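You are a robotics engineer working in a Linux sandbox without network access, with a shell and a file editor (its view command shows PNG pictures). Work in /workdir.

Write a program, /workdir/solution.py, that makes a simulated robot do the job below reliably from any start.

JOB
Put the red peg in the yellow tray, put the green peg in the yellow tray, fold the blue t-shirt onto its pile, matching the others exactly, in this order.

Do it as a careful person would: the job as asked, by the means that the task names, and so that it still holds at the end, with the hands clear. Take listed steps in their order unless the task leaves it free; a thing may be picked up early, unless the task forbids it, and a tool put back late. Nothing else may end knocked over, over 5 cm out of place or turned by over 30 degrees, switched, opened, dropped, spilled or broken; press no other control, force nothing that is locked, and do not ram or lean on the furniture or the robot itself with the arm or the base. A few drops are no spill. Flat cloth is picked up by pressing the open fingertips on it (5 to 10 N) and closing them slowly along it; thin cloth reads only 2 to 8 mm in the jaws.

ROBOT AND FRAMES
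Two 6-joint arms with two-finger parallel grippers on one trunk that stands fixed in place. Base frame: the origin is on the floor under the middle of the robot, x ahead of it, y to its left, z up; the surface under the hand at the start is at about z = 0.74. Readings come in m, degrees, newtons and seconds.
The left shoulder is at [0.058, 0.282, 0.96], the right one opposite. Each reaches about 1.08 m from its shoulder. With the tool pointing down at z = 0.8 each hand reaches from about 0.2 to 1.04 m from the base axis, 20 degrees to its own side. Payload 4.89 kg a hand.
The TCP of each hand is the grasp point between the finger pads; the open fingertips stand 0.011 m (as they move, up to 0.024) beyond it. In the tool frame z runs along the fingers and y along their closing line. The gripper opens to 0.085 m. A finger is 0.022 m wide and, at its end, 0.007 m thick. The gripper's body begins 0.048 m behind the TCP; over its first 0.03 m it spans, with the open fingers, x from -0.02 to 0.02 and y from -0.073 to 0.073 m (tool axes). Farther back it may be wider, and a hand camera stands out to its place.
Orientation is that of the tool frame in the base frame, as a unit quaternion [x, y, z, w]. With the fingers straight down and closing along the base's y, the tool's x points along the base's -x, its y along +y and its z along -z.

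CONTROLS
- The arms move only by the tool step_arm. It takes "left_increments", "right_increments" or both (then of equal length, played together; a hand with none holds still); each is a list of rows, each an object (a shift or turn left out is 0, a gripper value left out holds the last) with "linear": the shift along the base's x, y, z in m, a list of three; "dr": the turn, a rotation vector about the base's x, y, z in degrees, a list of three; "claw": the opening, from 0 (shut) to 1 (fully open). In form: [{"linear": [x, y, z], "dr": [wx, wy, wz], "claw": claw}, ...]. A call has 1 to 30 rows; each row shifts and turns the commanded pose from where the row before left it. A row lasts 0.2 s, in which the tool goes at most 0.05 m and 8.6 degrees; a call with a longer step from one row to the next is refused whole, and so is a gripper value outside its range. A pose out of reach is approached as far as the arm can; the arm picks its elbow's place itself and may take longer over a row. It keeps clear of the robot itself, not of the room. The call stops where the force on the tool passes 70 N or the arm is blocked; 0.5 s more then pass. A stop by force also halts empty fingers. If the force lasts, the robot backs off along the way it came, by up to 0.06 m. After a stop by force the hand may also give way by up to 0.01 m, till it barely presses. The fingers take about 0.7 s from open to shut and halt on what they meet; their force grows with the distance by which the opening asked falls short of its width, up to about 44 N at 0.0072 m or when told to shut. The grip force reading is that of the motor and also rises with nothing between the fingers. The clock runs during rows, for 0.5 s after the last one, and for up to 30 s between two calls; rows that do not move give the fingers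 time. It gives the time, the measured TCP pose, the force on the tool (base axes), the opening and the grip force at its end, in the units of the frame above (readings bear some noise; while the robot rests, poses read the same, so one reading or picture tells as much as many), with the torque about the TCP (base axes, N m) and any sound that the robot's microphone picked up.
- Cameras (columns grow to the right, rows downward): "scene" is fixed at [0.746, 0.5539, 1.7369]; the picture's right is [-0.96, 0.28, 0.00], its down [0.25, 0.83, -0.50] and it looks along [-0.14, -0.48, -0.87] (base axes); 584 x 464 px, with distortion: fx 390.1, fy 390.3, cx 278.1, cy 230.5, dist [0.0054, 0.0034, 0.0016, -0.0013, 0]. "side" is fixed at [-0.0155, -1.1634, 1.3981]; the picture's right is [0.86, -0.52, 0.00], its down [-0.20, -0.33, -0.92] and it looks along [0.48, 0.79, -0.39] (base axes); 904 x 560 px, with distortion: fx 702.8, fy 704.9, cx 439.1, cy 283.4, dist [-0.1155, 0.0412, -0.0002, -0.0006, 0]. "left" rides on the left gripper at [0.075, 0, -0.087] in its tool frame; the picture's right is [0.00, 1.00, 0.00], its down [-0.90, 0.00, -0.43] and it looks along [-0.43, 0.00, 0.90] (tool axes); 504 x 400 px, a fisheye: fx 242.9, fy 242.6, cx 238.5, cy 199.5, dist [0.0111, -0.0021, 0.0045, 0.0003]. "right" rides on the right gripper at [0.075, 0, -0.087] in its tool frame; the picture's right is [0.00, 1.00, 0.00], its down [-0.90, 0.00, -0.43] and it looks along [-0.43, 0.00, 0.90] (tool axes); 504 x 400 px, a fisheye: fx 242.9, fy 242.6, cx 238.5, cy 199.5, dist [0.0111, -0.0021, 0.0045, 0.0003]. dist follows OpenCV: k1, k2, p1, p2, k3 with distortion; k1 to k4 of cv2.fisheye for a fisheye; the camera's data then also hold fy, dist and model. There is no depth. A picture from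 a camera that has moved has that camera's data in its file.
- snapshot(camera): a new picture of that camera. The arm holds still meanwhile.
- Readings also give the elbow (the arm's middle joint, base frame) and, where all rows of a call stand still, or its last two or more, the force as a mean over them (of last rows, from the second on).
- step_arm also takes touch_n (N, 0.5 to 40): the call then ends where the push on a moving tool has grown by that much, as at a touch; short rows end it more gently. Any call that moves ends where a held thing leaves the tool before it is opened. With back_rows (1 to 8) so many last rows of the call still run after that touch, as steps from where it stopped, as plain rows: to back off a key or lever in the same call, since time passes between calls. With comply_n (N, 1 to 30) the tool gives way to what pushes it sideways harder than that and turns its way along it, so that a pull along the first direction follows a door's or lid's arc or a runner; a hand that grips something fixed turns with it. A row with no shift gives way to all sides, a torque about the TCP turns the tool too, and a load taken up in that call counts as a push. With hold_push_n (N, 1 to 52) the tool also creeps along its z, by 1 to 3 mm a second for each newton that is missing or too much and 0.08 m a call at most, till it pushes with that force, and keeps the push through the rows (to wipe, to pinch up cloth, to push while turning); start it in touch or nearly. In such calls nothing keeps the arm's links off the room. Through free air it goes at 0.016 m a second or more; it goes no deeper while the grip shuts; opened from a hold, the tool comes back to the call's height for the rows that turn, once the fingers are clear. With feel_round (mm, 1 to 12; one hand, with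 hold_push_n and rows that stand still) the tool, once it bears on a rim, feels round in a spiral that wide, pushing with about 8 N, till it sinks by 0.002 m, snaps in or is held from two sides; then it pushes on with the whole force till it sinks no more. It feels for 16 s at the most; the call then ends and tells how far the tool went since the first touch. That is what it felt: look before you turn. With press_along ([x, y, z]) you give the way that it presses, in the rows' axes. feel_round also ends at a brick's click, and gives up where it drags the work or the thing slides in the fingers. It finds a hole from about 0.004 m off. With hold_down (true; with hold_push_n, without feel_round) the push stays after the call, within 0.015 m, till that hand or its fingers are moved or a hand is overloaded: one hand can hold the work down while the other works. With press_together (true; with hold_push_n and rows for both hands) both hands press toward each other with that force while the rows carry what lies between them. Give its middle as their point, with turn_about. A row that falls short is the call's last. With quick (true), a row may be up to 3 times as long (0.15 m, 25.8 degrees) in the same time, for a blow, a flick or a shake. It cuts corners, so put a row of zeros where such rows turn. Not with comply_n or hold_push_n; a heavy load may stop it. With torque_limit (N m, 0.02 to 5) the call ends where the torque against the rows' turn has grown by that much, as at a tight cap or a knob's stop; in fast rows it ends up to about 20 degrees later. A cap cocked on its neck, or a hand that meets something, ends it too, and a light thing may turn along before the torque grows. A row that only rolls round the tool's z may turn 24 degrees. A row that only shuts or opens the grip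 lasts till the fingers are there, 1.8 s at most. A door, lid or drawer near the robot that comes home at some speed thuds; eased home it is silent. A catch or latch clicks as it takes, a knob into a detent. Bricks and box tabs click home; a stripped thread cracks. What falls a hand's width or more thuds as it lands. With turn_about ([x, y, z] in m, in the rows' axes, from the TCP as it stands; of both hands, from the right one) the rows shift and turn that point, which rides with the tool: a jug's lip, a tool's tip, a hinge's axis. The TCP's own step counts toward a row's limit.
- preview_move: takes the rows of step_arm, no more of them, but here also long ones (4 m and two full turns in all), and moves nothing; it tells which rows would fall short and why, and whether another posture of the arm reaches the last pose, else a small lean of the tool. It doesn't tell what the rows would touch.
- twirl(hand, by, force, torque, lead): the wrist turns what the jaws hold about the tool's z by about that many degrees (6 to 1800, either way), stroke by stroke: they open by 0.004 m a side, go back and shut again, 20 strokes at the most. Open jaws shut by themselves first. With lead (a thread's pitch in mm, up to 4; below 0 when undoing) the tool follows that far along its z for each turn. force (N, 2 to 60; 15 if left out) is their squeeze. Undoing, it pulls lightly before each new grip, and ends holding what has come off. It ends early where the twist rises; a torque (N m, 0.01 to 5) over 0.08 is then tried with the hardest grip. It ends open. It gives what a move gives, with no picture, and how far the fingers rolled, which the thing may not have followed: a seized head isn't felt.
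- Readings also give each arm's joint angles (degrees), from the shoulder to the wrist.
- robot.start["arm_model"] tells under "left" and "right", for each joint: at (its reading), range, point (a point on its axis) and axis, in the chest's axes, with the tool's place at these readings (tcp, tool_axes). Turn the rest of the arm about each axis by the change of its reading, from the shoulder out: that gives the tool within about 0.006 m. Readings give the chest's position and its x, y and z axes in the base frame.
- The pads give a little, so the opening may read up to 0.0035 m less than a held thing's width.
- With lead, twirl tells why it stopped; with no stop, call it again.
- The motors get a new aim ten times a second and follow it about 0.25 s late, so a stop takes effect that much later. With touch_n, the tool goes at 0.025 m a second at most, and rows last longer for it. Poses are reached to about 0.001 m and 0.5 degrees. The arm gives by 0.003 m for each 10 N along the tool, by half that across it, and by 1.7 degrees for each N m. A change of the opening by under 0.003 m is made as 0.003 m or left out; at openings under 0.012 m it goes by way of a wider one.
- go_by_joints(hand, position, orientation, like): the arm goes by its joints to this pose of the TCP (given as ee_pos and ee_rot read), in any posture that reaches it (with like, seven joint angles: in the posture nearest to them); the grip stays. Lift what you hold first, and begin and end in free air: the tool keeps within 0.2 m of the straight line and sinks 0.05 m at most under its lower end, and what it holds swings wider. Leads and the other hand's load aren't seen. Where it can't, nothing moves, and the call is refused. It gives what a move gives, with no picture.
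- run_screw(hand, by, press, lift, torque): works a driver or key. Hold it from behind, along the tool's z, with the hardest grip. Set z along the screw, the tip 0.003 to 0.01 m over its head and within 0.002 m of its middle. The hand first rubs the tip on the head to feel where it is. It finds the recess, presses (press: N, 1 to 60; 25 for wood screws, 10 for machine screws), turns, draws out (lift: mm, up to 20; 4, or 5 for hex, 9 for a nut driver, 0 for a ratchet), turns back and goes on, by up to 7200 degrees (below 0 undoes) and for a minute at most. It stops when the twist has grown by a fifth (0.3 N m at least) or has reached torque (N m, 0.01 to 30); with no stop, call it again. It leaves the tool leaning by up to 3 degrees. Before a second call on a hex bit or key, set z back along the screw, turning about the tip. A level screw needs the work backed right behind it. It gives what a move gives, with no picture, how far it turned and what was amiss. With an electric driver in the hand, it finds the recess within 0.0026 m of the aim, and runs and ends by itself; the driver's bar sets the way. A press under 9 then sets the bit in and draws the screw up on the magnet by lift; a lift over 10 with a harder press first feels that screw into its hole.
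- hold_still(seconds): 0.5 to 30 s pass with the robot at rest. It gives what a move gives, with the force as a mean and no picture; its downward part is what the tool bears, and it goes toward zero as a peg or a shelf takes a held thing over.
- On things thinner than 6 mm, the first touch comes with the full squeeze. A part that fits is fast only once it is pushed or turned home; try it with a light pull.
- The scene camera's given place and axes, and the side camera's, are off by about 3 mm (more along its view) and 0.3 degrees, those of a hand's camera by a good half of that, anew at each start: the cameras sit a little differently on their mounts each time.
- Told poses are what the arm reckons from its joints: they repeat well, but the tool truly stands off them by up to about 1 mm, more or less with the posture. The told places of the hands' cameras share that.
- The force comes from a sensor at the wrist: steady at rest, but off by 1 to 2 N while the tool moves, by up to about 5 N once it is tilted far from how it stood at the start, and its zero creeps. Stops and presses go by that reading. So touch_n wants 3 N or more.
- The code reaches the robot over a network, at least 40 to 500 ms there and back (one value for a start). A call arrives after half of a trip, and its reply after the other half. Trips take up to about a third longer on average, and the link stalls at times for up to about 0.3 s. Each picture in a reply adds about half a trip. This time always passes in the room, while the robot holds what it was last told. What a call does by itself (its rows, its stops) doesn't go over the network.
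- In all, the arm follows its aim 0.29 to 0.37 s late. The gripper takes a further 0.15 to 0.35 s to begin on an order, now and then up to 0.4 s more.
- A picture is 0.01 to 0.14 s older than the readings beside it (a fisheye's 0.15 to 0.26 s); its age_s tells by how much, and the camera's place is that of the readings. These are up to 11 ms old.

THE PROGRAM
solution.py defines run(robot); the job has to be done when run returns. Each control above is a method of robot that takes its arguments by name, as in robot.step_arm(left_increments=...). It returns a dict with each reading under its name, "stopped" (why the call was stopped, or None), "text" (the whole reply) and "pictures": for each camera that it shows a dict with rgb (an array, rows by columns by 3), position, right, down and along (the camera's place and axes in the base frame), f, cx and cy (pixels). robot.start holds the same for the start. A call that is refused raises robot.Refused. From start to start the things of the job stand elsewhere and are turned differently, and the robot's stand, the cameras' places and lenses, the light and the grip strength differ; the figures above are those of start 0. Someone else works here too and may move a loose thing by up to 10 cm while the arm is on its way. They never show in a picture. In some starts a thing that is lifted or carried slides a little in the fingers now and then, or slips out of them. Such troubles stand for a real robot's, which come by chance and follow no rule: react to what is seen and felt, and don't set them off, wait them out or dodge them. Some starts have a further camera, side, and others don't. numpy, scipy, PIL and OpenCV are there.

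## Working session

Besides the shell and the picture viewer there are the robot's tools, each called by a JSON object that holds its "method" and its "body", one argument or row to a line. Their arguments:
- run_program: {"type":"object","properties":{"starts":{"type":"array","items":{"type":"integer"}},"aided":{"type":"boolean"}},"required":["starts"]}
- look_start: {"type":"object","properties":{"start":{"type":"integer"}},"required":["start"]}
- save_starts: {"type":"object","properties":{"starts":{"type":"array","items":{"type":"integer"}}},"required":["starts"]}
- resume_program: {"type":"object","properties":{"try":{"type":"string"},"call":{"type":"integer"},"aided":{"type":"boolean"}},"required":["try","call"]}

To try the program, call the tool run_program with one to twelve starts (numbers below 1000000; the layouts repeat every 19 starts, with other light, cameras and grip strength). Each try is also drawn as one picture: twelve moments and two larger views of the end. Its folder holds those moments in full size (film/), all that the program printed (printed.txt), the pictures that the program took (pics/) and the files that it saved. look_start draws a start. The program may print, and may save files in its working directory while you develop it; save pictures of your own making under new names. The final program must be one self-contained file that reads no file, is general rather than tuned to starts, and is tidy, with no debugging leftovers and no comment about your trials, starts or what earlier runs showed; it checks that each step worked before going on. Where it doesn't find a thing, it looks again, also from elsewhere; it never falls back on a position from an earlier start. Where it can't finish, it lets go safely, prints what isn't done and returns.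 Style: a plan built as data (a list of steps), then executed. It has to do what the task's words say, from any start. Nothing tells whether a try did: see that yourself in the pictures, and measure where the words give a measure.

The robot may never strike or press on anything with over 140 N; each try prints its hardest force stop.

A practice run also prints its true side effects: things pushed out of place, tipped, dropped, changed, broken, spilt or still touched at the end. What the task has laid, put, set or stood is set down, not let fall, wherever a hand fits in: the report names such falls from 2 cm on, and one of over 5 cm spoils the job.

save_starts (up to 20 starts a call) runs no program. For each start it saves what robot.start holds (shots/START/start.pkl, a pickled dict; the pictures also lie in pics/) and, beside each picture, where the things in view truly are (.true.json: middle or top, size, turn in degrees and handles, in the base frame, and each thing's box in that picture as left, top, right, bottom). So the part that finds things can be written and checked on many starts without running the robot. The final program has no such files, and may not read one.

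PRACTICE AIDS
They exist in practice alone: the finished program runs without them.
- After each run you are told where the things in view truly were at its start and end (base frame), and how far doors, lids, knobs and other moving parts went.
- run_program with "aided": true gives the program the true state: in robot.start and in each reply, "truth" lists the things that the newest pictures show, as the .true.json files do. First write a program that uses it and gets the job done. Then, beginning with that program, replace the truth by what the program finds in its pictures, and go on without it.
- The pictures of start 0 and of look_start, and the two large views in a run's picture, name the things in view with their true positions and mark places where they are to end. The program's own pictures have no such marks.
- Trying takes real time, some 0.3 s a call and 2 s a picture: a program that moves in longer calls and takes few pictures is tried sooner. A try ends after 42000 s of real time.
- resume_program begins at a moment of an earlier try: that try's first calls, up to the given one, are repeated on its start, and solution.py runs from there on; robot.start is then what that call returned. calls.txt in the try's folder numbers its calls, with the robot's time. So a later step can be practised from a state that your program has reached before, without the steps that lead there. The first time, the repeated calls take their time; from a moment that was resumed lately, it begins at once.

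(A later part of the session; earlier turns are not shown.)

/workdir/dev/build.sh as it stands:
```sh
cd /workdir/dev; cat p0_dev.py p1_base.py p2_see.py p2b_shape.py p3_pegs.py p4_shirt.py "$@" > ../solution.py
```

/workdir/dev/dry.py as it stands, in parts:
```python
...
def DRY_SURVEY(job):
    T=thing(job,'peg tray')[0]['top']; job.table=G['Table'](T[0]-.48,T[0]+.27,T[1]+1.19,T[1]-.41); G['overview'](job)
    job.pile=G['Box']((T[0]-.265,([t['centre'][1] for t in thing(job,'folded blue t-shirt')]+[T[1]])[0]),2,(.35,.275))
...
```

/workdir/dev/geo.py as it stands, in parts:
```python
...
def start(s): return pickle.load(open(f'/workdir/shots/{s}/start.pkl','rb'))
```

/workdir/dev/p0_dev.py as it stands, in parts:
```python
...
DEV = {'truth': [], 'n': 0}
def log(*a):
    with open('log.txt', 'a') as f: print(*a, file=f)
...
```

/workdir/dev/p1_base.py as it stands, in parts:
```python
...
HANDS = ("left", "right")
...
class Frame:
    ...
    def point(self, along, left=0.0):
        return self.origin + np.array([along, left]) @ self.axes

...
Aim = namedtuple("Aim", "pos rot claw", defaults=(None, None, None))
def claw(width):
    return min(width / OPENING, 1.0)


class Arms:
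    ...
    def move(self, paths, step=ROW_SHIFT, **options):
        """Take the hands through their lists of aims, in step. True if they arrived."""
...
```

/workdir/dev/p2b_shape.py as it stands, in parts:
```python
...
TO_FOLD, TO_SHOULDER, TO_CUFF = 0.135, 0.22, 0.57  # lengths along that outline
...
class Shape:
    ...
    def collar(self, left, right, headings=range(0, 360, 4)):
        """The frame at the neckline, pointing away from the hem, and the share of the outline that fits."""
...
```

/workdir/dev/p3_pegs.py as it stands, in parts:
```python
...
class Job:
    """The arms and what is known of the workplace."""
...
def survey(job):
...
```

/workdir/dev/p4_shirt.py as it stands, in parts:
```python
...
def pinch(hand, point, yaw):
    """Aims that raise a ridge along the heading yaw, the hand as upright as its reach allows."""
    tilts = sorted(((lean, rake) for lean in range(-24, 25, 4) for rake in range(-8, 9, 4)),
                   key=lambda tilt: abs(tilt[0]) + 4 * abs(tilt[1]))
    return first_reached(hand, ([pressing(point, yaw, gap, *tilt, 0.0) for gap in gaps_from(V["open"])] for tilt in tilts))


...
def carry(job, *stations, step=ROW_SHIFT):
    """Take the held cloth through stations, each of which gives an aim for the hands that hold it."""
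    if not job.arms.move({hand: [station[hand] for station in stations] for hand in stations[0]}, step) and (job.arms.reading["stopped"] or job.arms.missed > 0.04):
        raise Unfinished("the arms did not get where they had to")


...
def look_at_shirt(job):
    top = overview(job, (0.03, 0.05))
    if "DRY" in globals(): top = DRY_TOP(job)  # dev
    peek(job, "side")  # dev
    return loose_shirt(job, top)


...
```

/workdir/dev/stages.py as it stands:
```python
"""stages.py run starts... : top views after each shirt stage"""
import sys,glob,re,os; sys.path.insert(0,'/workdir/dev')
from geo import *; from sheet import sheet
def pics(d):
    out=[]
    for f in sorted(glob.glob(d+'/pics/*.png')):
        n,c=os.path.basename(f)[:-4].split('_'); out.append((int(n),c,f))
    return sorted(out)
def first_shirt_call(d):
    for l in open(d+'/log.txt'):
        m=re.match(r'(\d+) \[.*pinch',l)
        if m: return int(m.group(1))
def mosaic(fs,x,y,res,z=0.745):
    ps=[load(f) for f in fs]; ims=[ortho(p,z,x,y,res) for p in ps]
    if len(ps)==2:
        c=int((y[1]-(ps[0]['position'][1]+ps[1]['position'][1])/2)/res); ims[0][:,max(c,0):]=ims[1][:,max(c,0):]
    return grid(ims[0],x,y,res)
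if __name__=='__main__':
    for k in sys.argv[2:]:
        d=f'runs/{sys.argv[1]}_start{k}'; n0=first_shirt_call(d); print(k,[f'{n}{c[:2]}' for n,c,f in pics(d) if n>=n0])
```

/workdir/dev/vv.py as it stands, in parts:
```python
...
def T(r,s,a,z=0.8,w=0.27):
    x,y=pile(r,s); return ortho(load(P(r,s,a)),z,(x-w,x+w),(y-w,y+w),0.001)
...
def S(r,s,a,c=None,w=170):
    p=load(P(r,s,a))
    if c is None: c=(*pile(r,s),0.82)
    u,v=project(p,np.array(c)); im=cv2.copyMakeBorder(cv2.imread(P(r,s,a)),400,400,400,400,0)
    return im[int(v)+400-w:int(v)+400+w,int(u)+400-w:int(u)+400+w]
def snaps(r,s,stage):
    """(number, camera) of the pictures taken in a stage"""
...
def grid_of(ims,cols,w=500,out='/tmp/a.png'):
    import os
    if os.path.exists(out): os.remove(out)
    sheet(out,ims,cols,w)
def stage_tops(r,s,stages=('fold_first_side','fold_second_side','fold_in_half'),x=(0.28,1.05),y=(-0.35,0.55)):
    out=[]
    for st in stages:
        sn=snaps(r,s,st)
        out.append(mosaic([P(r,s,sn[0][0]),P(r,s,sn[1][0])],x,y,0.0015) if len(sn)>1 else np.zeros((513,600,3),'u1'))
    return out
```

```bash
cd /workdir/dev; cat > v1.py <<'E'
from vv import *
import sys
run=sys.argv[1]; S_=[int(a) for a in sys.argv[2:]]
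ims=[]
for s in S_:
    sn=snaps(run,s,'lay_on_pile')
    r=[n for n,c in sn if c=='right']
    ims.append(T(run,s,r[-1]) if r else np.zeros((540,540,3),'u1'))
grid_of(ims,3,540)
ims=[]
for s in S_:
    ims+=stage_tops(run,s,('fold_first_side','fold_second_side','fold_in_half','lay_on_pile'),x=(0.32,1.1),y=(-0.35,0.55))
grid_of(ims,4,400,'/tmp/b.png')
E
cp v1.py show.py; python3 show.py 018 0 17 10 9 14 12; cd ..; for s in 0 17 10 9 14 12; do echo == $s; grep -E "^   (heap|flat|one side|strip|bundle|neck by|taut|on pile|slide|push|SHORT|note)|Trace|Unfin" runs/018_start$s/log.txt | grep -v "joints allow" | cut -c1-250; done
```

```text
== 0
   heap [0.737 0.005] 10.4 0.53
   taut 0.53 -> 0.592 of 0.6
   flat [0.565 0.391] 87.0 0.87 side 86.4 [-0.65  -0.236] 0.3
   taut 0.566 -> 0.624 of 0.625
   one side [0.543 0.42 ] 89.7 0.95 fold 90.0 [-0.001 -0.135] sleeve [-0.167 -0.174] corner [-0.634 -0.063] 0.264 edge [0.001, -0.002, 0.001, 0.001, 0.001]
   strip [0.561 0.411] 89.6 0.94 [91.0, 90.0] [-0.    -0.005] widths [[-0.137, 0.129], [-0.134, 0.133], [-0.133, 0.136], [-0.139, 0.133], [-0.13, 0.134]]
   slide 0.0
   push 0.0
   bundle [0.559 0.047] -89.3 hem [ 0.289 -0.002] lengths [[0.005, 0.316], [-0.001, 0.336], [-0.004, 0.338], [0.0, 0.337], [0.005, 0.336]] widths [[-0.138, 0.141], [-0.152, 0.15], [-0.143, 0.148]]
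   neck by print [0.346 0.005]
   on pile Box([0.5095, -0.4473], 1.1, [0.3538, 0.2804]) [-0.176 -0.148] [0.197 0.163] neck [0.172 0.015]
== 17
   heap [ 0.624 -0.045] -1.7 0.56
   taut 0.53 -> 0.59 of 0.6
   flat [0.582 0.408] 87.4 0.94 side 87.6 [-0.65 -0.24] 0.308
   taut 0.567 -> 0.623 of 0.625
   one side [0.552 0.427] 89.5 0.94 fold 88.9 [ 0.001 -0.133] sleeve [-0.157 -0.178] corner [-0.63  -0.072] 0.264 edge [0.004, 0.002, -0.001, 0.001, 0.001]
   strip [0.564 0.42 ] 89.8 0.93 [88.7, 89.7] [-0.  0.] widths [[-0.136, 0.138], [-0.135, 0.136], [-0.135, 0.134], [-0.135, 0.135], [-0.127, 0.132]]
   taut 0.233 -> 0.253 of 0.253
   slide 0.0
   push 0.0
   bundle [0.557 0.051] -90.8 hem [0.284 0.003] lengths [[0.001, 0.325], [-0.001, 0.335], [-0.003, 0.339], [0.0, 0.342], [0.001, 0.318]] widths [[-0.137, 0.142], [-0.143, 0.141], [-0.141, 0.138]]
   neck by print [0.348 0.001]
   taut 0.191 -> 0.206 of 0.216
   on pile Box([0.5122, -0.4456], 2.1, [0.3511, 0.2787]) [-0.18 -0.14] [0.181 0.151] neck [0.168 0.005]
== 10
   heap [ 0.703 -0.05 ] -0.4 0.55
   taut 0.53 -> 0.557 of 0.6
   flat [0.567 0.418] 88.4 0.93 side 88.2 [-0.637 -0.238] 0.298
   taut 0.554 -> 0.615 of 0.625
   one side [0.557 0.439] 88.1 0.95 fold 88.9 [-0.002 -0.142] sleeve [-0.169 -0.174] corner [-0.626 -0.069] 0.262 edge [0.002, 0.0, 0.0, 0.004, -0.004]
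   strip [0.569 0.435] 89.0 0.93 [89.0, 90.0] [-0.    -0.008] widths [[-0.145, 0.136], [-0.139, 0.138], [-0.14, 0.139], [-0.136, 0.14], [-0.135, 0.129]]
   taut 0.232 -> 0.252 of 0.252
   slide 0.0
   push 0.0
   bundle [0.558 0.072] -87.5 hem [ 0.282 -0.015] lengths [[0.006, 0.316], [-0.001, 0.342], [-0.002, 0.343], [0.001, 0.345], [0.001, 0.32]] widths [[-0.143, 0.146], [-0.151, 0.154], [-0.152, 0.142]]
   neck by print [ 0.346 -0.021]
   taut 0.207 -> 0.218 of 0.232
   on pile Box([0.5647, -0.4281], 2.0, [0.3513, 0.2781]) [-0.196 -0.163] [0.191 0.153] neck [ 0.178 -0.025]
== 9
   heap [ 0.707 -0.079] 2.2 0.53
   taut 0.53 -> 0.549 of 0.6
   flat [0.564 0.384] 90.8 0.93 side 88.4 [-0.657 -0.216] 0.313
   taut 0.571 -> 0.625 of 0.625
   one side [0.552 0.403] 87.7 0.93 fold 89.4 [-0.004 -0.141] sleeve [-0.173 -0.185] corner [-0.639 -0.061] 0.263 edge [0.004, 0.0, 0.001, 0.0, 0.001]
   strip [0.565 0.397] 87.6 0.95 [89.3, 90.0] [-0.    -0.005] widths [[-0.137, 0.14], [-0.137, 0.139], [-0.138, 0.14], [-0.137, 0.137], [-0.13, 0.134]]
   taut 0.219 -> 0.239 of 0.239
   slide 0.0
   push 0.0
   bundle [0.554 0.031] -89.8 hem [ 0.287 -0.   ] lengths [[0.003, 0.322], [-0.002, 0.354], [-0.003, 0.344], [0.002, 0.358], [0.005, 0.329]] widths [[-0.145, 0.139], [-0.146, 0.145], [-0.148, 0.144]]
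   neck by print [ 0.346 -0.003]
   taut 0.207 -> 0.226 of 0.232
   on pile Box([0.5546, -0.5237], 3.3, [0.3518, 0.2778]) [-0.182 -0.15 ] [0.183 0.154] neck [ 0.163 -0.001]
== 14
   heap [ 0.821 -0.2  ] -0.2 0.53
   taut 0.53 -> 0.561 of 0.6
   flat [0.636 0.391] 88.0 0.92 side 88.8 [-0.648 -0.24 ] 0.296
   taut 0.566 -> 0.625 of 0.625
   one side [0.604 0.404] 90.9 0.92 fold 90.0 [ 0.002 -0.139] sleeve [-0.158 -0.177] corner [-0.629 -0.066] 0.269 edge [0.006, 0.003, 0.001, 0.003, 0.001]
   strip [0.626 0.397] 92.0 0.9 [90.0, 91.4] [ 0.    -0.009] widths [[-0.138, 0.139], [-0.136, 0.138], [-0.137, 0.135], [-0.13, 0.136], [-0.131, 0.128]]
   slide 0.06
   bundle [0.621 0.032] -90.0 hem [0.294 0.004] lengths [[0.002, 0.323], [-0.003, 0.346], [-0.003, 0.341], [0.002, 0.351], [0.009, 0.328]] widths [[-0.137, 0.142], [-0.139, 0.14], [-0.134, 0.137]]
   neck by print [ 0.351 -0.006]
   push 0.08
   bundle [0.624 0.111] -91.0 hem [0.298 0.006] lengths [[-0.004, 0.33], [-0.003, 0.358], [-0.002, 0.352], [0.004, 0.363], [0.005, 0.337]] widths [[-0.135, 0.139], [-0.14, 0.139], [-0.138, 0.141]]
   neck by print [ 0.348 -0.007]
   taut 0.195 -> 0.203 of 0.22
   on pile Box([0.6544, -0.502], 3.9, [0.3511, 0.2782]) [-0.185 -0.141] [0.178 0.159] neck [0.162 0.005]
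   on pile Box([0.6544, -0.581], 3.9, [0.3511, 0.2782]) [-0.184 -0.139] [0.178 0.159] neck [0.163 0.006]
== 12
   heap [ 0.673 -0.046] 0.4 0.54
   taut 0.53 -> 0.557 of 0.6
   flat [0.577 0.402] 87.8 0.92 side 86.4 [-0.649 -0.231] 0.306
   taut 0.564 -> 0.625 of 0.625
   one side [0.552 0.419] 88.6 0.92 fold 90.5 [-0.005 -0.144] sleeve [-0.176 -0.178] corner [-0.641 -0.073] 0.267 edge [-0.001, 0.0, 0.001, 0.0, 0.001]
   strip [0.565 0.413] 89.2 0.9 [90.6, 91.7] [-0.   -0.01] widths [[-0.137, 0.134], [-0.137, 0.137], [-0.137, 0.137], [-0.134, 0.133], [-0.138, 0.131]]
   taut 0.228 -> 0.248 of 0.248
   slide 0.0
   push 0.0
   bundle [0.578 0.053] -89.6 hem [ 0.298 -0.011] lengths [[0.008, 0.319], [0.0, 0.338], [-0.006, 0.348], [0.001, 0.348], [0.006, 0.335]] widths [[-0.154, 0.133], [-0.152, 0.155], [-0.155, 0.149]]
   neck by print [ 0.343 -0.017]
   taut 0.224 -> 0.239 of 0.249
   on pile Box([0.5037, -0.4513], 0.0, [0.3525, 0.2775]) [-0.179 -0.154] [0.192 0.165] neck [ 0.164 -0.013]
```

View /tmp/a.png

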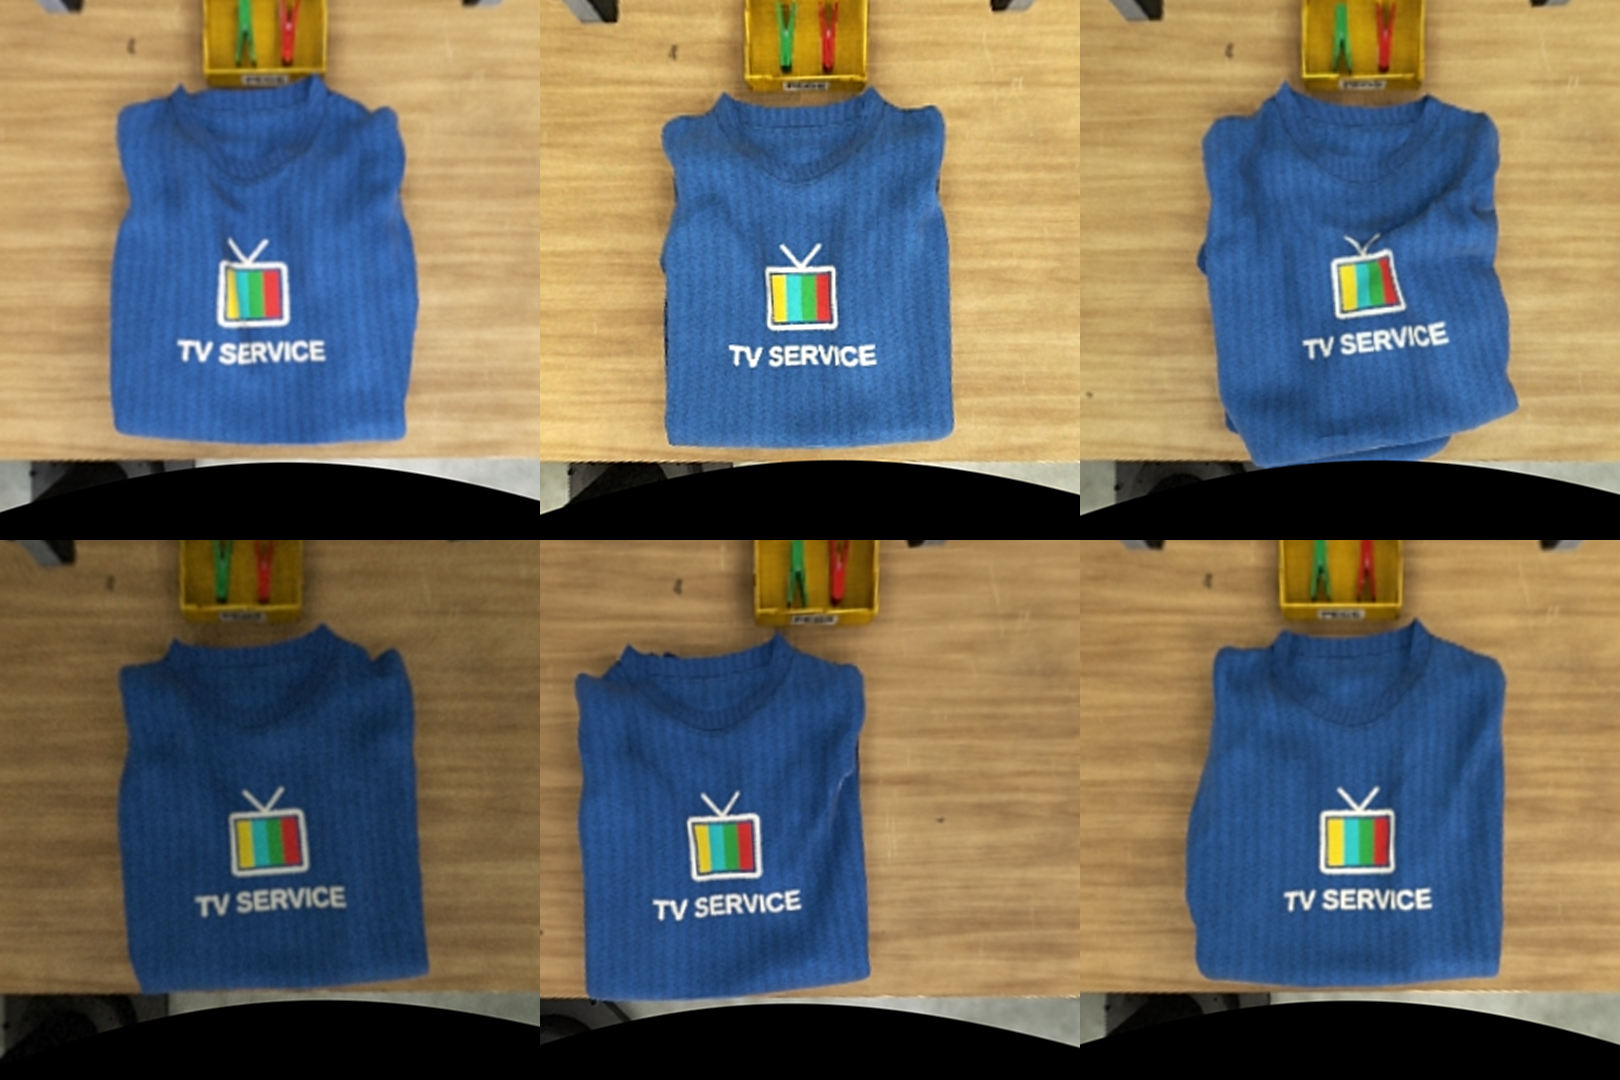

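View /tmp/b.png

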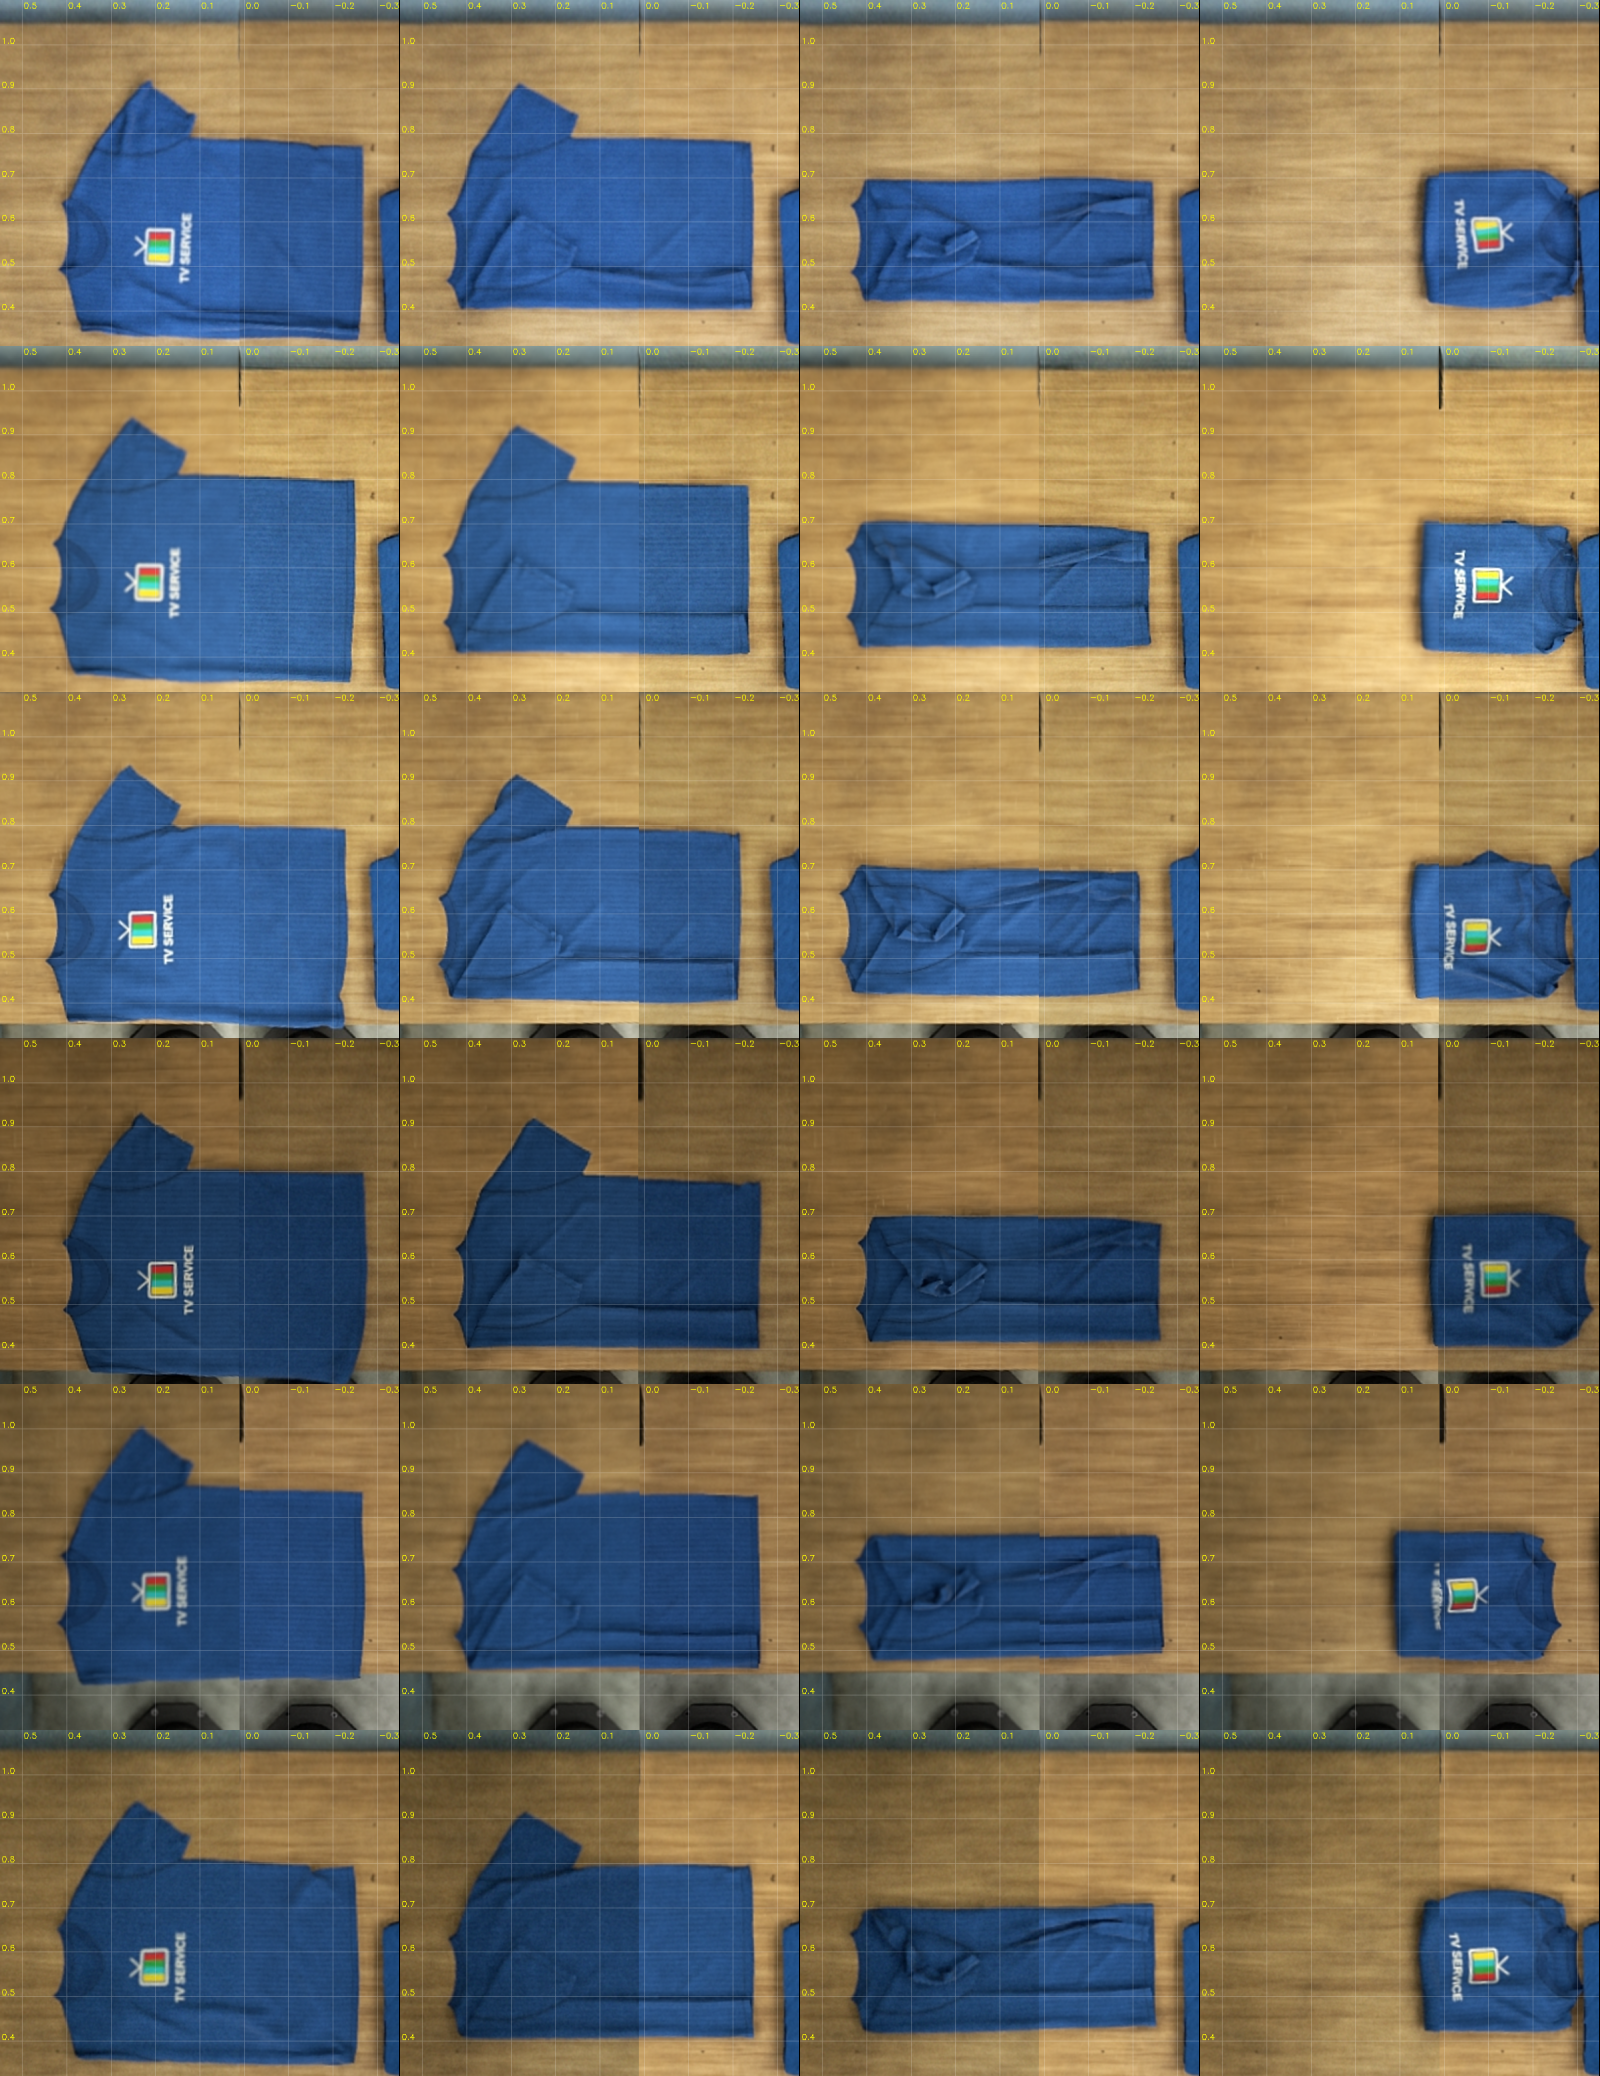

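```bash
cd /workdir; cat > tmp/cl.py <<'E'
import re,glob,sys,json
for s in sys.argv[2:]:
    f=f'runs/{sys.argv[1]}_start{s}/log.txt'
    prev=None; out=[]; wall=0; last=None
    print('==',s)
    for l in open(f):
        m=re.match(r'(\d+) \[(.*?)\] t=([\d.]+) rows=(\d+) wall=(\d+) stop=(.*?) \| l (\[.*?\]) F (\[.*?\]) w (\S+) ff (\S+) \| r (\[.*?\]) F (\[.*?\]) w (\S+) ff (\S+)',l)
        if l.startswith('STAGE') and out: print('  ',' | '.join(out)); out=[]
        if not m: continue
        t=float(m[3]); wall+=int(m[5]); FL,FR=json.loads(m[8]),json.loads(m[12])
        if m[2].startswith('take_cloth'):
            out.append(f"[{last[0]:.0f},{last[1]:.0f}] {t-prev:.1f}s/{m[4]} L{FL[2]:.0f},{float(m[9])*1e3:.1f},{float(m[10]):.0f} R{FR[2]:.0f},{float(m[13])*1e3:.1f},{float(m[14]):.0f}")
        if m[2].startswith('pull_taut'):
            out.append(f"T{t-prev:.1f}s L{FL[0]:.1f},{FL[1]:.1f} R{FR[0]:.1f},{FR[1]:.1f}"+('' if m[6]=='None' else '*'))
        elif m[6]!='None' and 'as much as was asked' not in m[6]: out.append(m[2]+' '+m[6][:90])
        prev=t; last=FL[2],FR[2]
    print('  ',' | '.join(out),'wall',wall)
E
python3 tmp/cl.py 018 0 17 10 9 14 12; ls -la --time-style=full-iso runs/018_start0 | head
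```

```text
== 0
   [9,8] 7.5s/5 L7,4.4,44 R7,4.4,9 | [7,7] 7.2s/5 L7,4.0,43 R5,2.8,9 | [7,5] 4.0s/5 L7,4.0,44 R4,3.2,44 | [0,7] 8.0s/5 L0,4.0,44 R7,5.6,9 | [0,7] 3.7s/5 L0,4.0,44 R8,4.0,44 | T1.4s L2.0,-0.2 R0.0,2.2 | T4.4s L1.6,-3.1 R0.6,4.0* | T1.2s L1.5,-2.9 R0.8,4.0
   [6,3] 11.4s/5 L7,4.4,28 R6,4.0,10 | [7,6] 3.0s/5 L7,4.4,27 R5,4.0,44 | T1.4s L0.9,0.0 R0.1,2.1 | T4.2s L0.9,-2.8 R0.9,4.4* | T1.2s L0.8,-2.5 R0.7,4.2
   [6,6] 11.6s/5 L6,4.4,7 R7,3.6,44 | [6,7] 7.2s/5 L6,4.4,14 R7,3.6,44
   [8,5] 7.0s/5 L7,6.0,6 R6,5.6,9 | [7,6] 4.8s/5 L7,5.2,28 R5,4.0,44
   [8,7] 3.3s/7 L6,8.4,32 R8,7.2,34
    wall 9397
== 17
   [4,4] 9.0s/7 L1,3.5,8 R0,3.5,44 | [1,0] 7.6s/5 L6,2.7,16 R1,3.1,45 | [2,3] 8.3s/7 L2,2.7,16 R0,3.9,11 | T1.8s L-1.5,-1.5 R-0.5,0.6 | T4.6s L-0.9,-3.0 R0.1,2.0* | T1.6s L-1.4,-3.0 R0.2,1.9
   [3,2] 9.0s/7 L1,3.5,12 R0,3.5,45 | T1.7s L-0.6,-0.8 R-0.6,0.9 | T4.5s L-0.4,-3.4 R0.4,3.5* | T1.6s L-0.8,-3.3 R0.4,3.6
   [5,3] 8.2s/7 L1,3.5,10 R-0,2.7,9 | [1,-0] 7.8s/5 L7,3.5,11 R4,3.1,44
   [5,3] 8.0s/7 L2,5.9,19 R1,4.7,44 | T2.5s L0.8,-0.2 R0.5,0.4 | T2.2s L0.2,-0.2 R1.5,0.1 | T1.6s L0.2,-0.2 R1.6,0.0
   [6,3] 4.7s/9 L4,10.1,43 R5,7.0,39 | T2.6s L-0.5,-0.6 R0.9,0.4 | T2.4s L-2.8,-0.3 R3.2,0.9* | T1.5s L-2.6,0.2 R3.2,0.9
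    wall 9149
== 10
   [6,8] 7.8s/5 L4,3.2,27 R7,6.4,5 | [4,7] 7.3s/5 L5,3.2,27 R5,2.8,6 | [5,5] 7.2s/5 L4,3.2,27 R6,2.4,9 | [-1,7] 7.7s/5 L-1,3.2,27 R8,8.0,6 | [-1,8] 4.0s/5 L-1,3.2,27 R5,4.3,29 | T1.4s L1.1,-0.1 R3.1,-0.4 | T2.5s L1.4,-1.1 R3.2,0.4* | T2.1s L1.5,-0.8 R3.0,1.2
   [4,3] 7.7s/5 L6,7.6,6 R5,6.9,4 | [6,5] 4.6s/5 L6,4.1,29 R4,3.6,29 | T1.4s L0.7,0.3 R2.5,1.1 | T4.3s L0.9,-1.8 R3.3,2.2* | T1.2s L0.9,-1.9 R2.9,2.3
   [4,7] 7.8s/5 L5,3.6,29 R8,4.3,10 | [5,8] 7.2s/5 L5,3.6,29 R8,5.2,5 | [5,8] 7.2s/5 L6,3.6,29 R9,4.3,8
   [6,9] 2.3s/5 L8,4.8,19 R7,5.2,20 | T1.6s L-1.2,0.8 R2.4,1.8 | T1.8s L-0.9,0.5 R2.8,0.1 | T1.2s L-1.2,0.5 R3.5,0.2
   [6,7] 3.1s/7 L6,7.6,24 R8,9.2,27 | T1.6s L-0.1,-0.1 R0.9,0.0 | T2.0s L-2.9,0.4 R2.5,0.3* | T1.1s L-2.4,0.4 R2.8,0.1
    wall 8754
== 9
   [4,5] 7.8s/5 L7,7.3,3 R7,6.4,4 | [7,7] 4.3s/5 L7,3.1,21 R7,4.5,21 | [-0,7] 8.0s/5 L-0,3.1,21 R9,7.6,5 | [-0,9] 3.8s/5 L-0,3.1,21 R8,6.7,14 | T1.6s L-0.2,-1.5 R-1.0,2.6 | T2.3s L0.0,-2.9 R-1.2,4.0* | T1.4s L-0.1,-3.0 R-1.0,3.9
   [5,4] 7.8s/5 L7,6.7,3 R7,6.7,4 | [7,7] 4.6s/5 L7,3.9,21 R6,3.9,21 | T1.5s L0.0,-0.9 R-1.0,1.7 | T3.8s L-0.2,-2.8 R-0.9,4.3 | T1.3s L0.0,-2.7 R-0.8,3.9
   [3,2] 7.9s/5 L6,6.4,2 R7,5.6,3 | [6,7] 4.1s/5 L5,3.1,21 R7,3.6,20
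   [2,1] 7.2s/5 L7,6.4,3 R5,5.6,4 | [7,5] 4.1s/5 L9,4.5,20 R5,3.9,21 | T2.1s L0.3,1.1 R-0.5,2.3 | T1.9s L-0.1,1.0 R0.1,1.6 | T1.3s L0.2,1.3 R0.1,1.5
   [5,3] 3.7s/7 L4,8.4,17 R9,7.6,20 | T2.2s L-1.0,1.0 R0.1,0.1 | T2.4s L-3.1,0.9 R2.4,0.3* | T1.3s L-2.9,0.8 R2.1,0.3
    wall 8485
== 14
   [6,7] 7.5s/5 L6,7.5,4 R9,7.3,4 | [6,9] 3.9s/5 L6,4.7,20 R7,0.0,17 | [6,7] 7.1s/5 L6,4.7,21 R7,2.5,8 | [-1,7] 7.6s/5 L-1,4.5,21 R9,6.5,5 | [-1,9] 5.0s/5 L-1,4.5,21 R6,4.0,21 | T1.3s L0.1,-1.7 R0.8,1.9 | T2.7s L0.1,-3.7 R1.2,3.5* | T1.0s L0.2,-3.7 R1.0,3.7
   [6,5] 7.7s/5 L7,6.0,4 R8,7.3,18 | [7,8] 3.4s/5 L6,4.0,21 R8,7.3,18 | T1.3s L-0.2,-1.1 R0.7,1.6 | T3.6s L0.0,-2.9 R0.9,3.8 | T1.1s L0.0,-3.0 R1.1,3.8
   [5,9] 7.6s/5 L7,6.7,3 R8,7.5,4 | [7,8] 4.0s/5 L5,4.0,21 R9,4.7,21
   [7,6] 7.3s/7 L8,6.0,17 R7,6.7,6 | [8,7] 4.1s/5 L8,6.0,17 R7,4.5,21
   [8,9] 2.5s/7 L8,10.0,20 R8,8.5,21 | T1.4s L-0.8,-0.3 R1.1,-0.1 | T1.7s L-2.0,0.0 R2.7,0.7* | T1.1s L-2.5,0.0 R2.5,0.9
    wall 9076
== 12
   [8,6] 7.9s/7 L1,4.0,9 R1,4.0,8 | [1,1] 7.1s/5 L7,3.6,11 R8,4.7,9 | [7,8] 7.1s/5 L7,3.6,11 R7,2.9,9 | [-1,9] 7.8s/7 L-1,3.6,11 R4,4.3,9 | [-1,4] 4.1s/5 L-1,3.6,11 R8,3.6,28 | T1.3s L-1.0,-0.7 R1.8,5.0 | T2.5s L-0.5,-2.9 R2.5,6.7* | T1.2s L-0.7,-2.9 R2.5,6.7
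   [4,3] 8.1s/7 L1,4.3,6 R0,4.0,10 | [1,0] 2.9s/5 L6,3.6,28 R0,4.0,11 | T1.4s L-0.9,-0.6 R2.2,5.1 | T3.9s L-0.6,-2.7 R2.6,7.3 | T1.2s L-0.8,-2.5 R2.5,7.0
   [4,5] 8.7s/7 L0,4.0,8 R1,4.3,8 | [0,1] 4.5s/5 L5,3.6,28 R6,4.0,28
   [4,4] 7.8s/7 L2,4.7,9 R1,3.6,28 | [2,1] 2.7s/5 L7,4.3,28 R2,3.6,28 | T1.7s L-0.1,-0.3 R1.6,4.2 | T1.8s L-0.4,0.0 R2.8,4.7 | T1.1s L-0.7,-0.4 R2.9,4.8
   [7,3] 3.9s/7 L6,8.6,28 R3,7.6,18 | T1.6s L-0.6,-0.2 R1.9,1.2 | T2.1s L-3.5,-0.1 R4.2,0.8* | T1.2s L-3.1,-0.2 R4.2,0.8
    wall 8647
total 1596
drwxr-xr-x  4 agent agent    4096 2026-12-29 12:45:34.378077317 +0000 .
drwxr-xr-x 90 agent agent    4096 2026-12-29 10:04:26.345723958 +0000 ..
-rw-r--r--  1 agent agent    3036 1970-01-01 00:00:00.000000000 +0000 calls.txt
drwxr-xr-x  2 agent agent    4096 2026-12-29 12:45:34.318077315 +0000 film
-rw-r--r--  1 agent agent 1508675 1970-01-01 00:00:00.000000000 +0000 film.png
-rw-r--r--  1 agent agent   36889 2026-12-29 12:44:33.320679107 +0000 log.txt
drwxr-xr-x  2 agent agent    4096 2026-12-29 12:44:33.284000129 +0000 pics
-rw-r--r--  1 agent agent       0 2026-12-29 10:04:24.796780230 +0000 printed.txt
-rw-r--r--  1 agent agent   54217 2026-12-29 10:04:24.070860123 +0000 solution.py
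```

```bash
cd /workdir/dev; cat > e13.py <<'E'
V = dict(open=0.045)
STARTS = {0.5833: 0, 0.5542: 1, 0.6604: 2, 0.6826: 3, 0.614: 4, 0.5296: 5, 0.5288: 6, 0.4187: 7, 0.6126: 8, 0.6709: 9, 0.5623: 10, 0.5207: 11, 0.6293: 12, 0.6236: 13, 0.6528: 14, 0.6049: 15, 0.6354: 16, 0.6657: 17, 0.5907: 18}
def run(robot):
    job = Job(robot); k = STARTS.get(robot.start['left_ee_pos'][0]); arms = job.arms
    if 'DRY' in globals(): DRY_SURVEY(job); DEV['stage'] = 'spread_shirt'
    else: survey(job)
    shirt = look_at_shirt(job); neck, fit = shirt.collar(TO_CUFF, TO_CUFF)
    paths = dict(left=pinch("left", neck.point(-0.068, 0.215), neck.heading), right=pinch("right", neck.point(-0.035, -0.143), neck.heading))
    def over(rise): return {h: p[0]._replace(pos=p[0].pos + [0, 0, rise]) for h, p in paths.items()}
    carry(job, over(0.08), over(0.04)); carry(job, over(0.014), over(0.005), over(0.0))
    mode = {9: 'C', 10: 'C', 14: 'B', 0: 'B', 13: 'D', 5: 'E'}[k]
    def shut(h):
        p = paths[h][-1].pos
        if mode == 'B': return [Aim(claw=claw(0.001))]
        if mode == 'E': return [Aim(p + [0, 0, 0.0003 * (i % 2)], claw=claw(0.0005)) for i in range(5)]
        return [Aim(p + [0, 0, 0.0003 * (i % 2)], claw=0.0) for i in range(5)]
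    def again(h, gap):
        p = paths[h][-1].pos
        return [Aim(p + [0, 0, 0.008]), Aim(p + [0, 0, 0.009], claw=claw(gap)), Aim(p + [0, 0, 0.008]), Aim(p), Aim(p + [0, 0, 0.0003])]
    if mode == 'D':
        arms.move({h: [Aim(paths[h][-1].pos + [0, 0, 0.0003 * (i % 2)], claw=claw(0.007)) for i in range(3)] + again(h, 0.028) + shut(h) for h in HANDS})
    else:
        arms.move({h: shut(h) for h in HANDS})
    arms.move({h: again(h, 0.02) + shut(h) for h in HANDS})
E
sh build.sh e13.py; cd ..; python3 dev/dry.py 9 14 13 5
cd dev; cat > v1.py <<'E'
from vv import *
ims=[]
for s in (10,0,12,14):
    sn=snaps('018',s,'fold_in_half'); sd=[n for n,c in sn if c=='side']
    s6=[n for n,c in snaps('018',s,'lay_on_pile') if c=='side']
    print(s,sd,s6)
    try:
        ims+=[S('018',s,sd[2],(0.57,0.05,0.88),130),S('018',s,sd[3],(0.57,-0.1,0.8),130),S('018',s,s6[0],(0.57,-0.1,0.8),130),S('018',s,s6[2],(0.57,0,0.98),130),S('018',s,s6[3],(0.35,-0.45,0.98),200)]
    except Exception as e: print(e)
grid_of(ims,5,380)
E
python3 v1.py
```

```text
start 9
  t 12.8
start 14
  t 11.4
start 13
  t 14.8
start 5
  t 12.8
10 [137, 143, 147, 150] [156, 161, 163, 169, 172, 177]
0 [150, 157, 158, 161] [167, 172, 174, 177, 180, 185]
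12 [136, 143, 147, 150] [156, 161, 163, 169, 172, 177]
14 [172, 179, 180, 182] [199, 203, 206, 212, 215, 220]
```

{"method": "run_program", "body": {
  "starts": [9,10,14,0,13,5],
  "aided": true
}}

```text
start 9: the program ran to its end; ended at 17 s after 11 calls; force stops 0; side effects: shop shirt is still touched; picture: runs/019_start9/film.png
truly, at the start (base frame, m): red peg middle [0.679, 0.383, 0.748], turned 59.0 degrees; peg tray top [0.83, -0.49, 0.744], turned -90.0 degrees; green peg middle [0.528, 0.368, 0.748], turned 20.0 degrees; blue t-shirt middle [0.555, -0.041, 0.749], its own corners (two of the hem, then the upper outer ends) [[0.582, -0.063, 0.767], [0.537, 0.054, 0.75], [0.61, -0.146, 0.771], [0.562, 0.282, 0.741]], the middle of its top edge [0.715, -0.071, 0.742], 44% lying open; folded blue t-shirt middle [0.56, -0.519, 0.769], turned -87.0 degrees; folded blue t-shirt middle [0.577, -0.522, 0.749], turned -89.0 degrees; yellow tray middle [0.83, -0.49, 0.755], turned -90.0 degrees
truly, at the end (base frame, m): red peg middle [0.679, 0.383, 0.748], turned 59.0 degrees; peg tray top [0.83, -0.49, 0.744], turned -90.0 degrees; green peg middle [0.528, 0.368, 0.748], turned 20.0 degrees; blue t-shirt middle [0.559, -0.041, 0.749], its own corners (two of the hem, then the upper outer ends) [[0.585, -0.06, 0.767], [0.538, 0.055, 0.75], [0.613, -0.144, 0.771], [0.587, 0.264, 0.742]], the middle of its top edge [0.713, -0.077, 0.742], 42% lying open; yellow tray middle [0.83, -0.49, 0.755], turned -90.0 degrees; folded blue t-shirt middle [0.56, -0.519, 0.769], turned -87.0 degrees; folded blue t-shirt middle [0.577, -0.522, 0.749], turned -89.0 degrees

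start 10: the program ran to its end; ended at 21 s after 11 calls; force stops 0; side effects: shop shirt is still touched; picture: runs/019_start10/film.png
truly, at the start (base frame, m): red peg middle [0.671, 0.507, 0.748], turned 14.0 degrees; peg tray top [0.83, -0.44, 0.744], turned -90.0 degrees; green peg middle [0.694, 0.271, 0.748], turned -95.0 degrees; blue t-shirt middle [0.551, -0.007, 0.749], its own corners (two of the hem, then the upper outer ends) [[0.577, -0.03, 0.767], [0.537, 0.088, 0.75], [0.601, -0.115, 0.771], [0.573, 0.315, 0.741]], the middle of its top edge [0.709, -0.045, 0.742], 44% lying open; folded blue t-shirt middle [0.57, -0.424, 0.769], turned -88.0 degrees; folded blue t-shirt middle [0.588, -0.43, 0.749], turned -91.0 degrees
truly, at the end (base frame, m): red peg middle [0.671, 0.507, 0.748], turned 14.0 degrees; peg tray top [0.83, -0.44, 0.744], turned -90.0 degrees; green peg middle [0.694, 0.271, 0.748], turned -95.0 degrees; blue t-shirt middle [0.556, -0.011, 0.749], its own corners (two of the hem, then the upper outer ends) [[0.581, -0.033, 0.767], [0.541, 0.085, 0.75], [0.605, -0.118, 0.771], [0.597, 0.296, 0.741]], the middle of its top edge [0.707, -0.057, 0.742], 42% lying open; folded blue t-shirt middle [0.57, -0.424, 0.769], turned -88.0 degrees; folded blue t-shirt middle [0.588, -0.43, 0.749], turned -91.0 degrees; yellow tray middle [0.83, -0.44, 0.755], turned -90.0 degrees

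start 14: the program ran to its end; ended at 26 s after 14 calls; force stops 0; side effects: shop shirt is still touched; picture: runs/019_start14/film.png
truly, at the start (base frame, m): red peg middle [0.818, 0.352, 0.748], turned -67.0 degrees; peg tray top [0.93, -0.59, 0.744], turned -90.0 degrees; green peg middle [0.791, 0.211, 0.748], turned 152.0 degrees; blue t-shirt middle [0.671, -0.157, 0.749], its own corners (two of the hem, then the upper outer ends) [[0.697, -0.18, 0.767], [0.657, -0.062, 0.75], [0.721, -0.264, 0.771], [0.693, 0.165, 0.741]], the middle of its top edge [0.829, -0.195, 0.742], 44% lying open; folded blue t-shirt middle [0.664, -0.576, 0.769], turned -88.0 degrees; folded blue t-shirt middle [0.682, -0.582, 0.749], turned -91.0 degrees
truly, at the end (base frame, m): red peg middle [0.818, 0.352, 0.748], turned -67.0 degrees; peg tray top [0.93, -0.59, 0.744], turned -90.0 degrees; green peg middle [0.791, 0.211, 0.748], turned 152.0 degrees; blue t-shirt middle [0.675, -0.153, 0.749], its own corners (two of the hem, then the upper outer ends) [[0.701, -0.173, 0.767], [0.658, -0.056, 0.75], [0.726, -0.259, 0.77], [0.719, 0.144, 0.741]], the middle of its top edge [0.828, -0.191, 0.742], 42% lying open; folded blue t-shirt middle [0.664, -0.576, 0.769], turned -88.0 degrees; folded blue t-shirt middle [0.682, -0.582, 0.749], turned -91.0 degrees; yellow tray middle [0.93, -0.59, 0.755], turned -90.0 degrees

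start 0: the program ran to its end; ended at 23 s after 11 calls; force stops 0; side effects: shop shirt is still touched; picture: runs/019_start0/film.png
truly, at the start (base frame, m): red peg middle [0.707, 0.401, 0.748], turned 88.0 degrees; peg tray top [0.78, -0.44, 0.744], turned -90.0 degrees; green peg middle [0.77, 0.426, 0.748], turned 123.0 degrees; blue t-shirt middle [0.582, 0.017, 0.749], its own corners (two of the hem, then the upper outer ends) [[0.611, -0.001, 0.767], [0.553, 0.109, 0.75], [0.649, -0.08, 0.771], [0.55, 0.338, 0.741]], the middle of its top edge [0.744, 0.006, 0.742], 43% lying open; folded blue t-shirt middle [0.514, -0.444, 0.769], turned -88.0 degrees; folded blue t-shirt middle [0.532, -0.449, 0.749], turned -91.0 degrees
truly, at the end (base frame, m): red peg middle [0.707, 0.401, 0.748], turned 88.0 degrees; peg tray top [0.78, -0.44, 0.744], turned -90.0 degrees; green peg middle [0.77, 0.426, 0.748], turned 123.0 degrees; blue t-shirt middle [0.586, 0.022, 0.749], its own corners (two of the hem, then the upper outer ends) [[0.614, 0.006, 0.767], [0.553, 0.115, 0.75], [0.654, -0.074, 0.771], [0.58, 0.321, 0.742]], the middle of its top edge [0.742, 0.006, 0.742], 42% lying open; yellow tray middle [0.78, -0.44, 0.755], turned -90.0 degrees; folded blue t-shirt middle [0.514, -0.444, 0.769], turned -88.0 degrees; folded blue t-shirt middle [0.532, -0.449, 0.749], turned -91.0 degrees

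start 13: the program ran to its end; ended at 27 s after 11 calls; force stops 0; side effects: shop shirt is still touched; picture: runs/019_start13/film.png
truly, at the start (base frame, m): red peg middle [0.645, 0.343, 0.748], turned 84.0 degrees; peg tray top [0.83, -0.59, 0.744], turned -90.0 degrees; green peg middle [0.756, 0.233, 0.748], turned 161.0 degrees; blue t-shirt middle [0.54, -0.15, 0.749], its own corners (two of the hem, then the upper outer ends) [[0.564, -0.174, 0.767], [0.531, -0.054, 0.75], [0.585, -0.259, 0.771], [0.577, 0.171, 0.741]], the middle of its top edge [0.696, -0.195, 0.742], 44% lying open; folded blue t-shirt middle [0.572, -0.586, 0.769], turned -89.0 degrees; folded blue t-shirt middle [0.59, -0.593, 0.749], turned -91.0 degrees; yellow tray middle [0.83, -0.59, 0.755], turned -90.0 degrees
truly, at the end (base frame, m): red peg middle [0.645, 0.343, 0.748], turned 84.0 degrees; peg tray top [0.83, -0.59, 0.744], turned -90.0 degrees; green peg middle [0.756, 0.233, 0.748], turned 161.0 degrees; blue t-shirt middle [0.547, -0.14, 0.749], its own corners (two of the hem, then the upper outer ends) [[0.571, -0.16, 0.767], [0.533, -0.041, 0.75], [0.593, -0.247, 0.77], [0.611, 0.143, 0.742]], the middle of its top edge [0.697, -0.18, 0.742], 42% lying open; folded blue t-shirt middle [0.572, -0.586, 0.769], turned -89.0 degrees; folded blue t-shirt middle [0.59, -0.593, 0.749], turned -91.0 degrees; yellow tray middle [0.83, -0.59, 0.755], turned -90.0 degrees

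start 5: the program ran to its end; ended at 21 s after 11 calls; force stops 0; side effects: shop shirt is still touched; picture: runs/019_start5/film.png
truly, at the start (base frame, m): red peg middle [0.693, 0.313, 0.748], turned 23.0 degrees; peg tray top [0.78, -0.49, 0.744], turned -90.0 degrees; green peg middle [0.818, 0.288, 0.748], turned -155.0 degrees; blue t-shirt middle [0.5, -0.032, 0.749], its own corners (two of the hem, then the upper outer ends) [[0.528, -0.053, 0.767], [0.48, 0.062, 0.75], [0.558, -0.136, 0.771], [0.5, 0.29, 0.741]], the middle of its top edge [0.661, -0.059, 0.742], 44% lying open; folded blue t-shirt middle [0.517, -0.503, 0.769], turned -85.0 degrees; folded blue t-shirt middle [0.534, -0.504, 0.749], turned -87.0 degrees; yellow tray middle [0.78, -0.49, 0.755], turned -90.0 degrees
truly, at the end (base frame, m): red peg middle [0.693, 0.313, 0.748], turned 23.0 degrees; peg tray top [0.78, -0.49, 0.744], turned -90.0 degrees; green peg middle [0.818, 0.288, 0.748], turned -155.0 degrees; blue t-shirt middle [0.506, -0.035, 0.749], its own corners (two of the hem, then the upper outer ends) [[0.533, -0.055, 0.767], [0.485, 0.06, 0.75], [0.562, -0.138, 0.771], [0.527, 0.274, 0.741]], the middle of its top edge [0.659, -0.073, 0.742], 42% lying open; folded blue t-shirt middle [0.517, -0.503, 0.769], turned -85.0 degrees; yellow tray middle [0.78, -0.49, 0.755], turned -90.0 degrees; folded blue t-shirt middle [0.534, -0.504, 0.749], turned -87.0 degrees
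```

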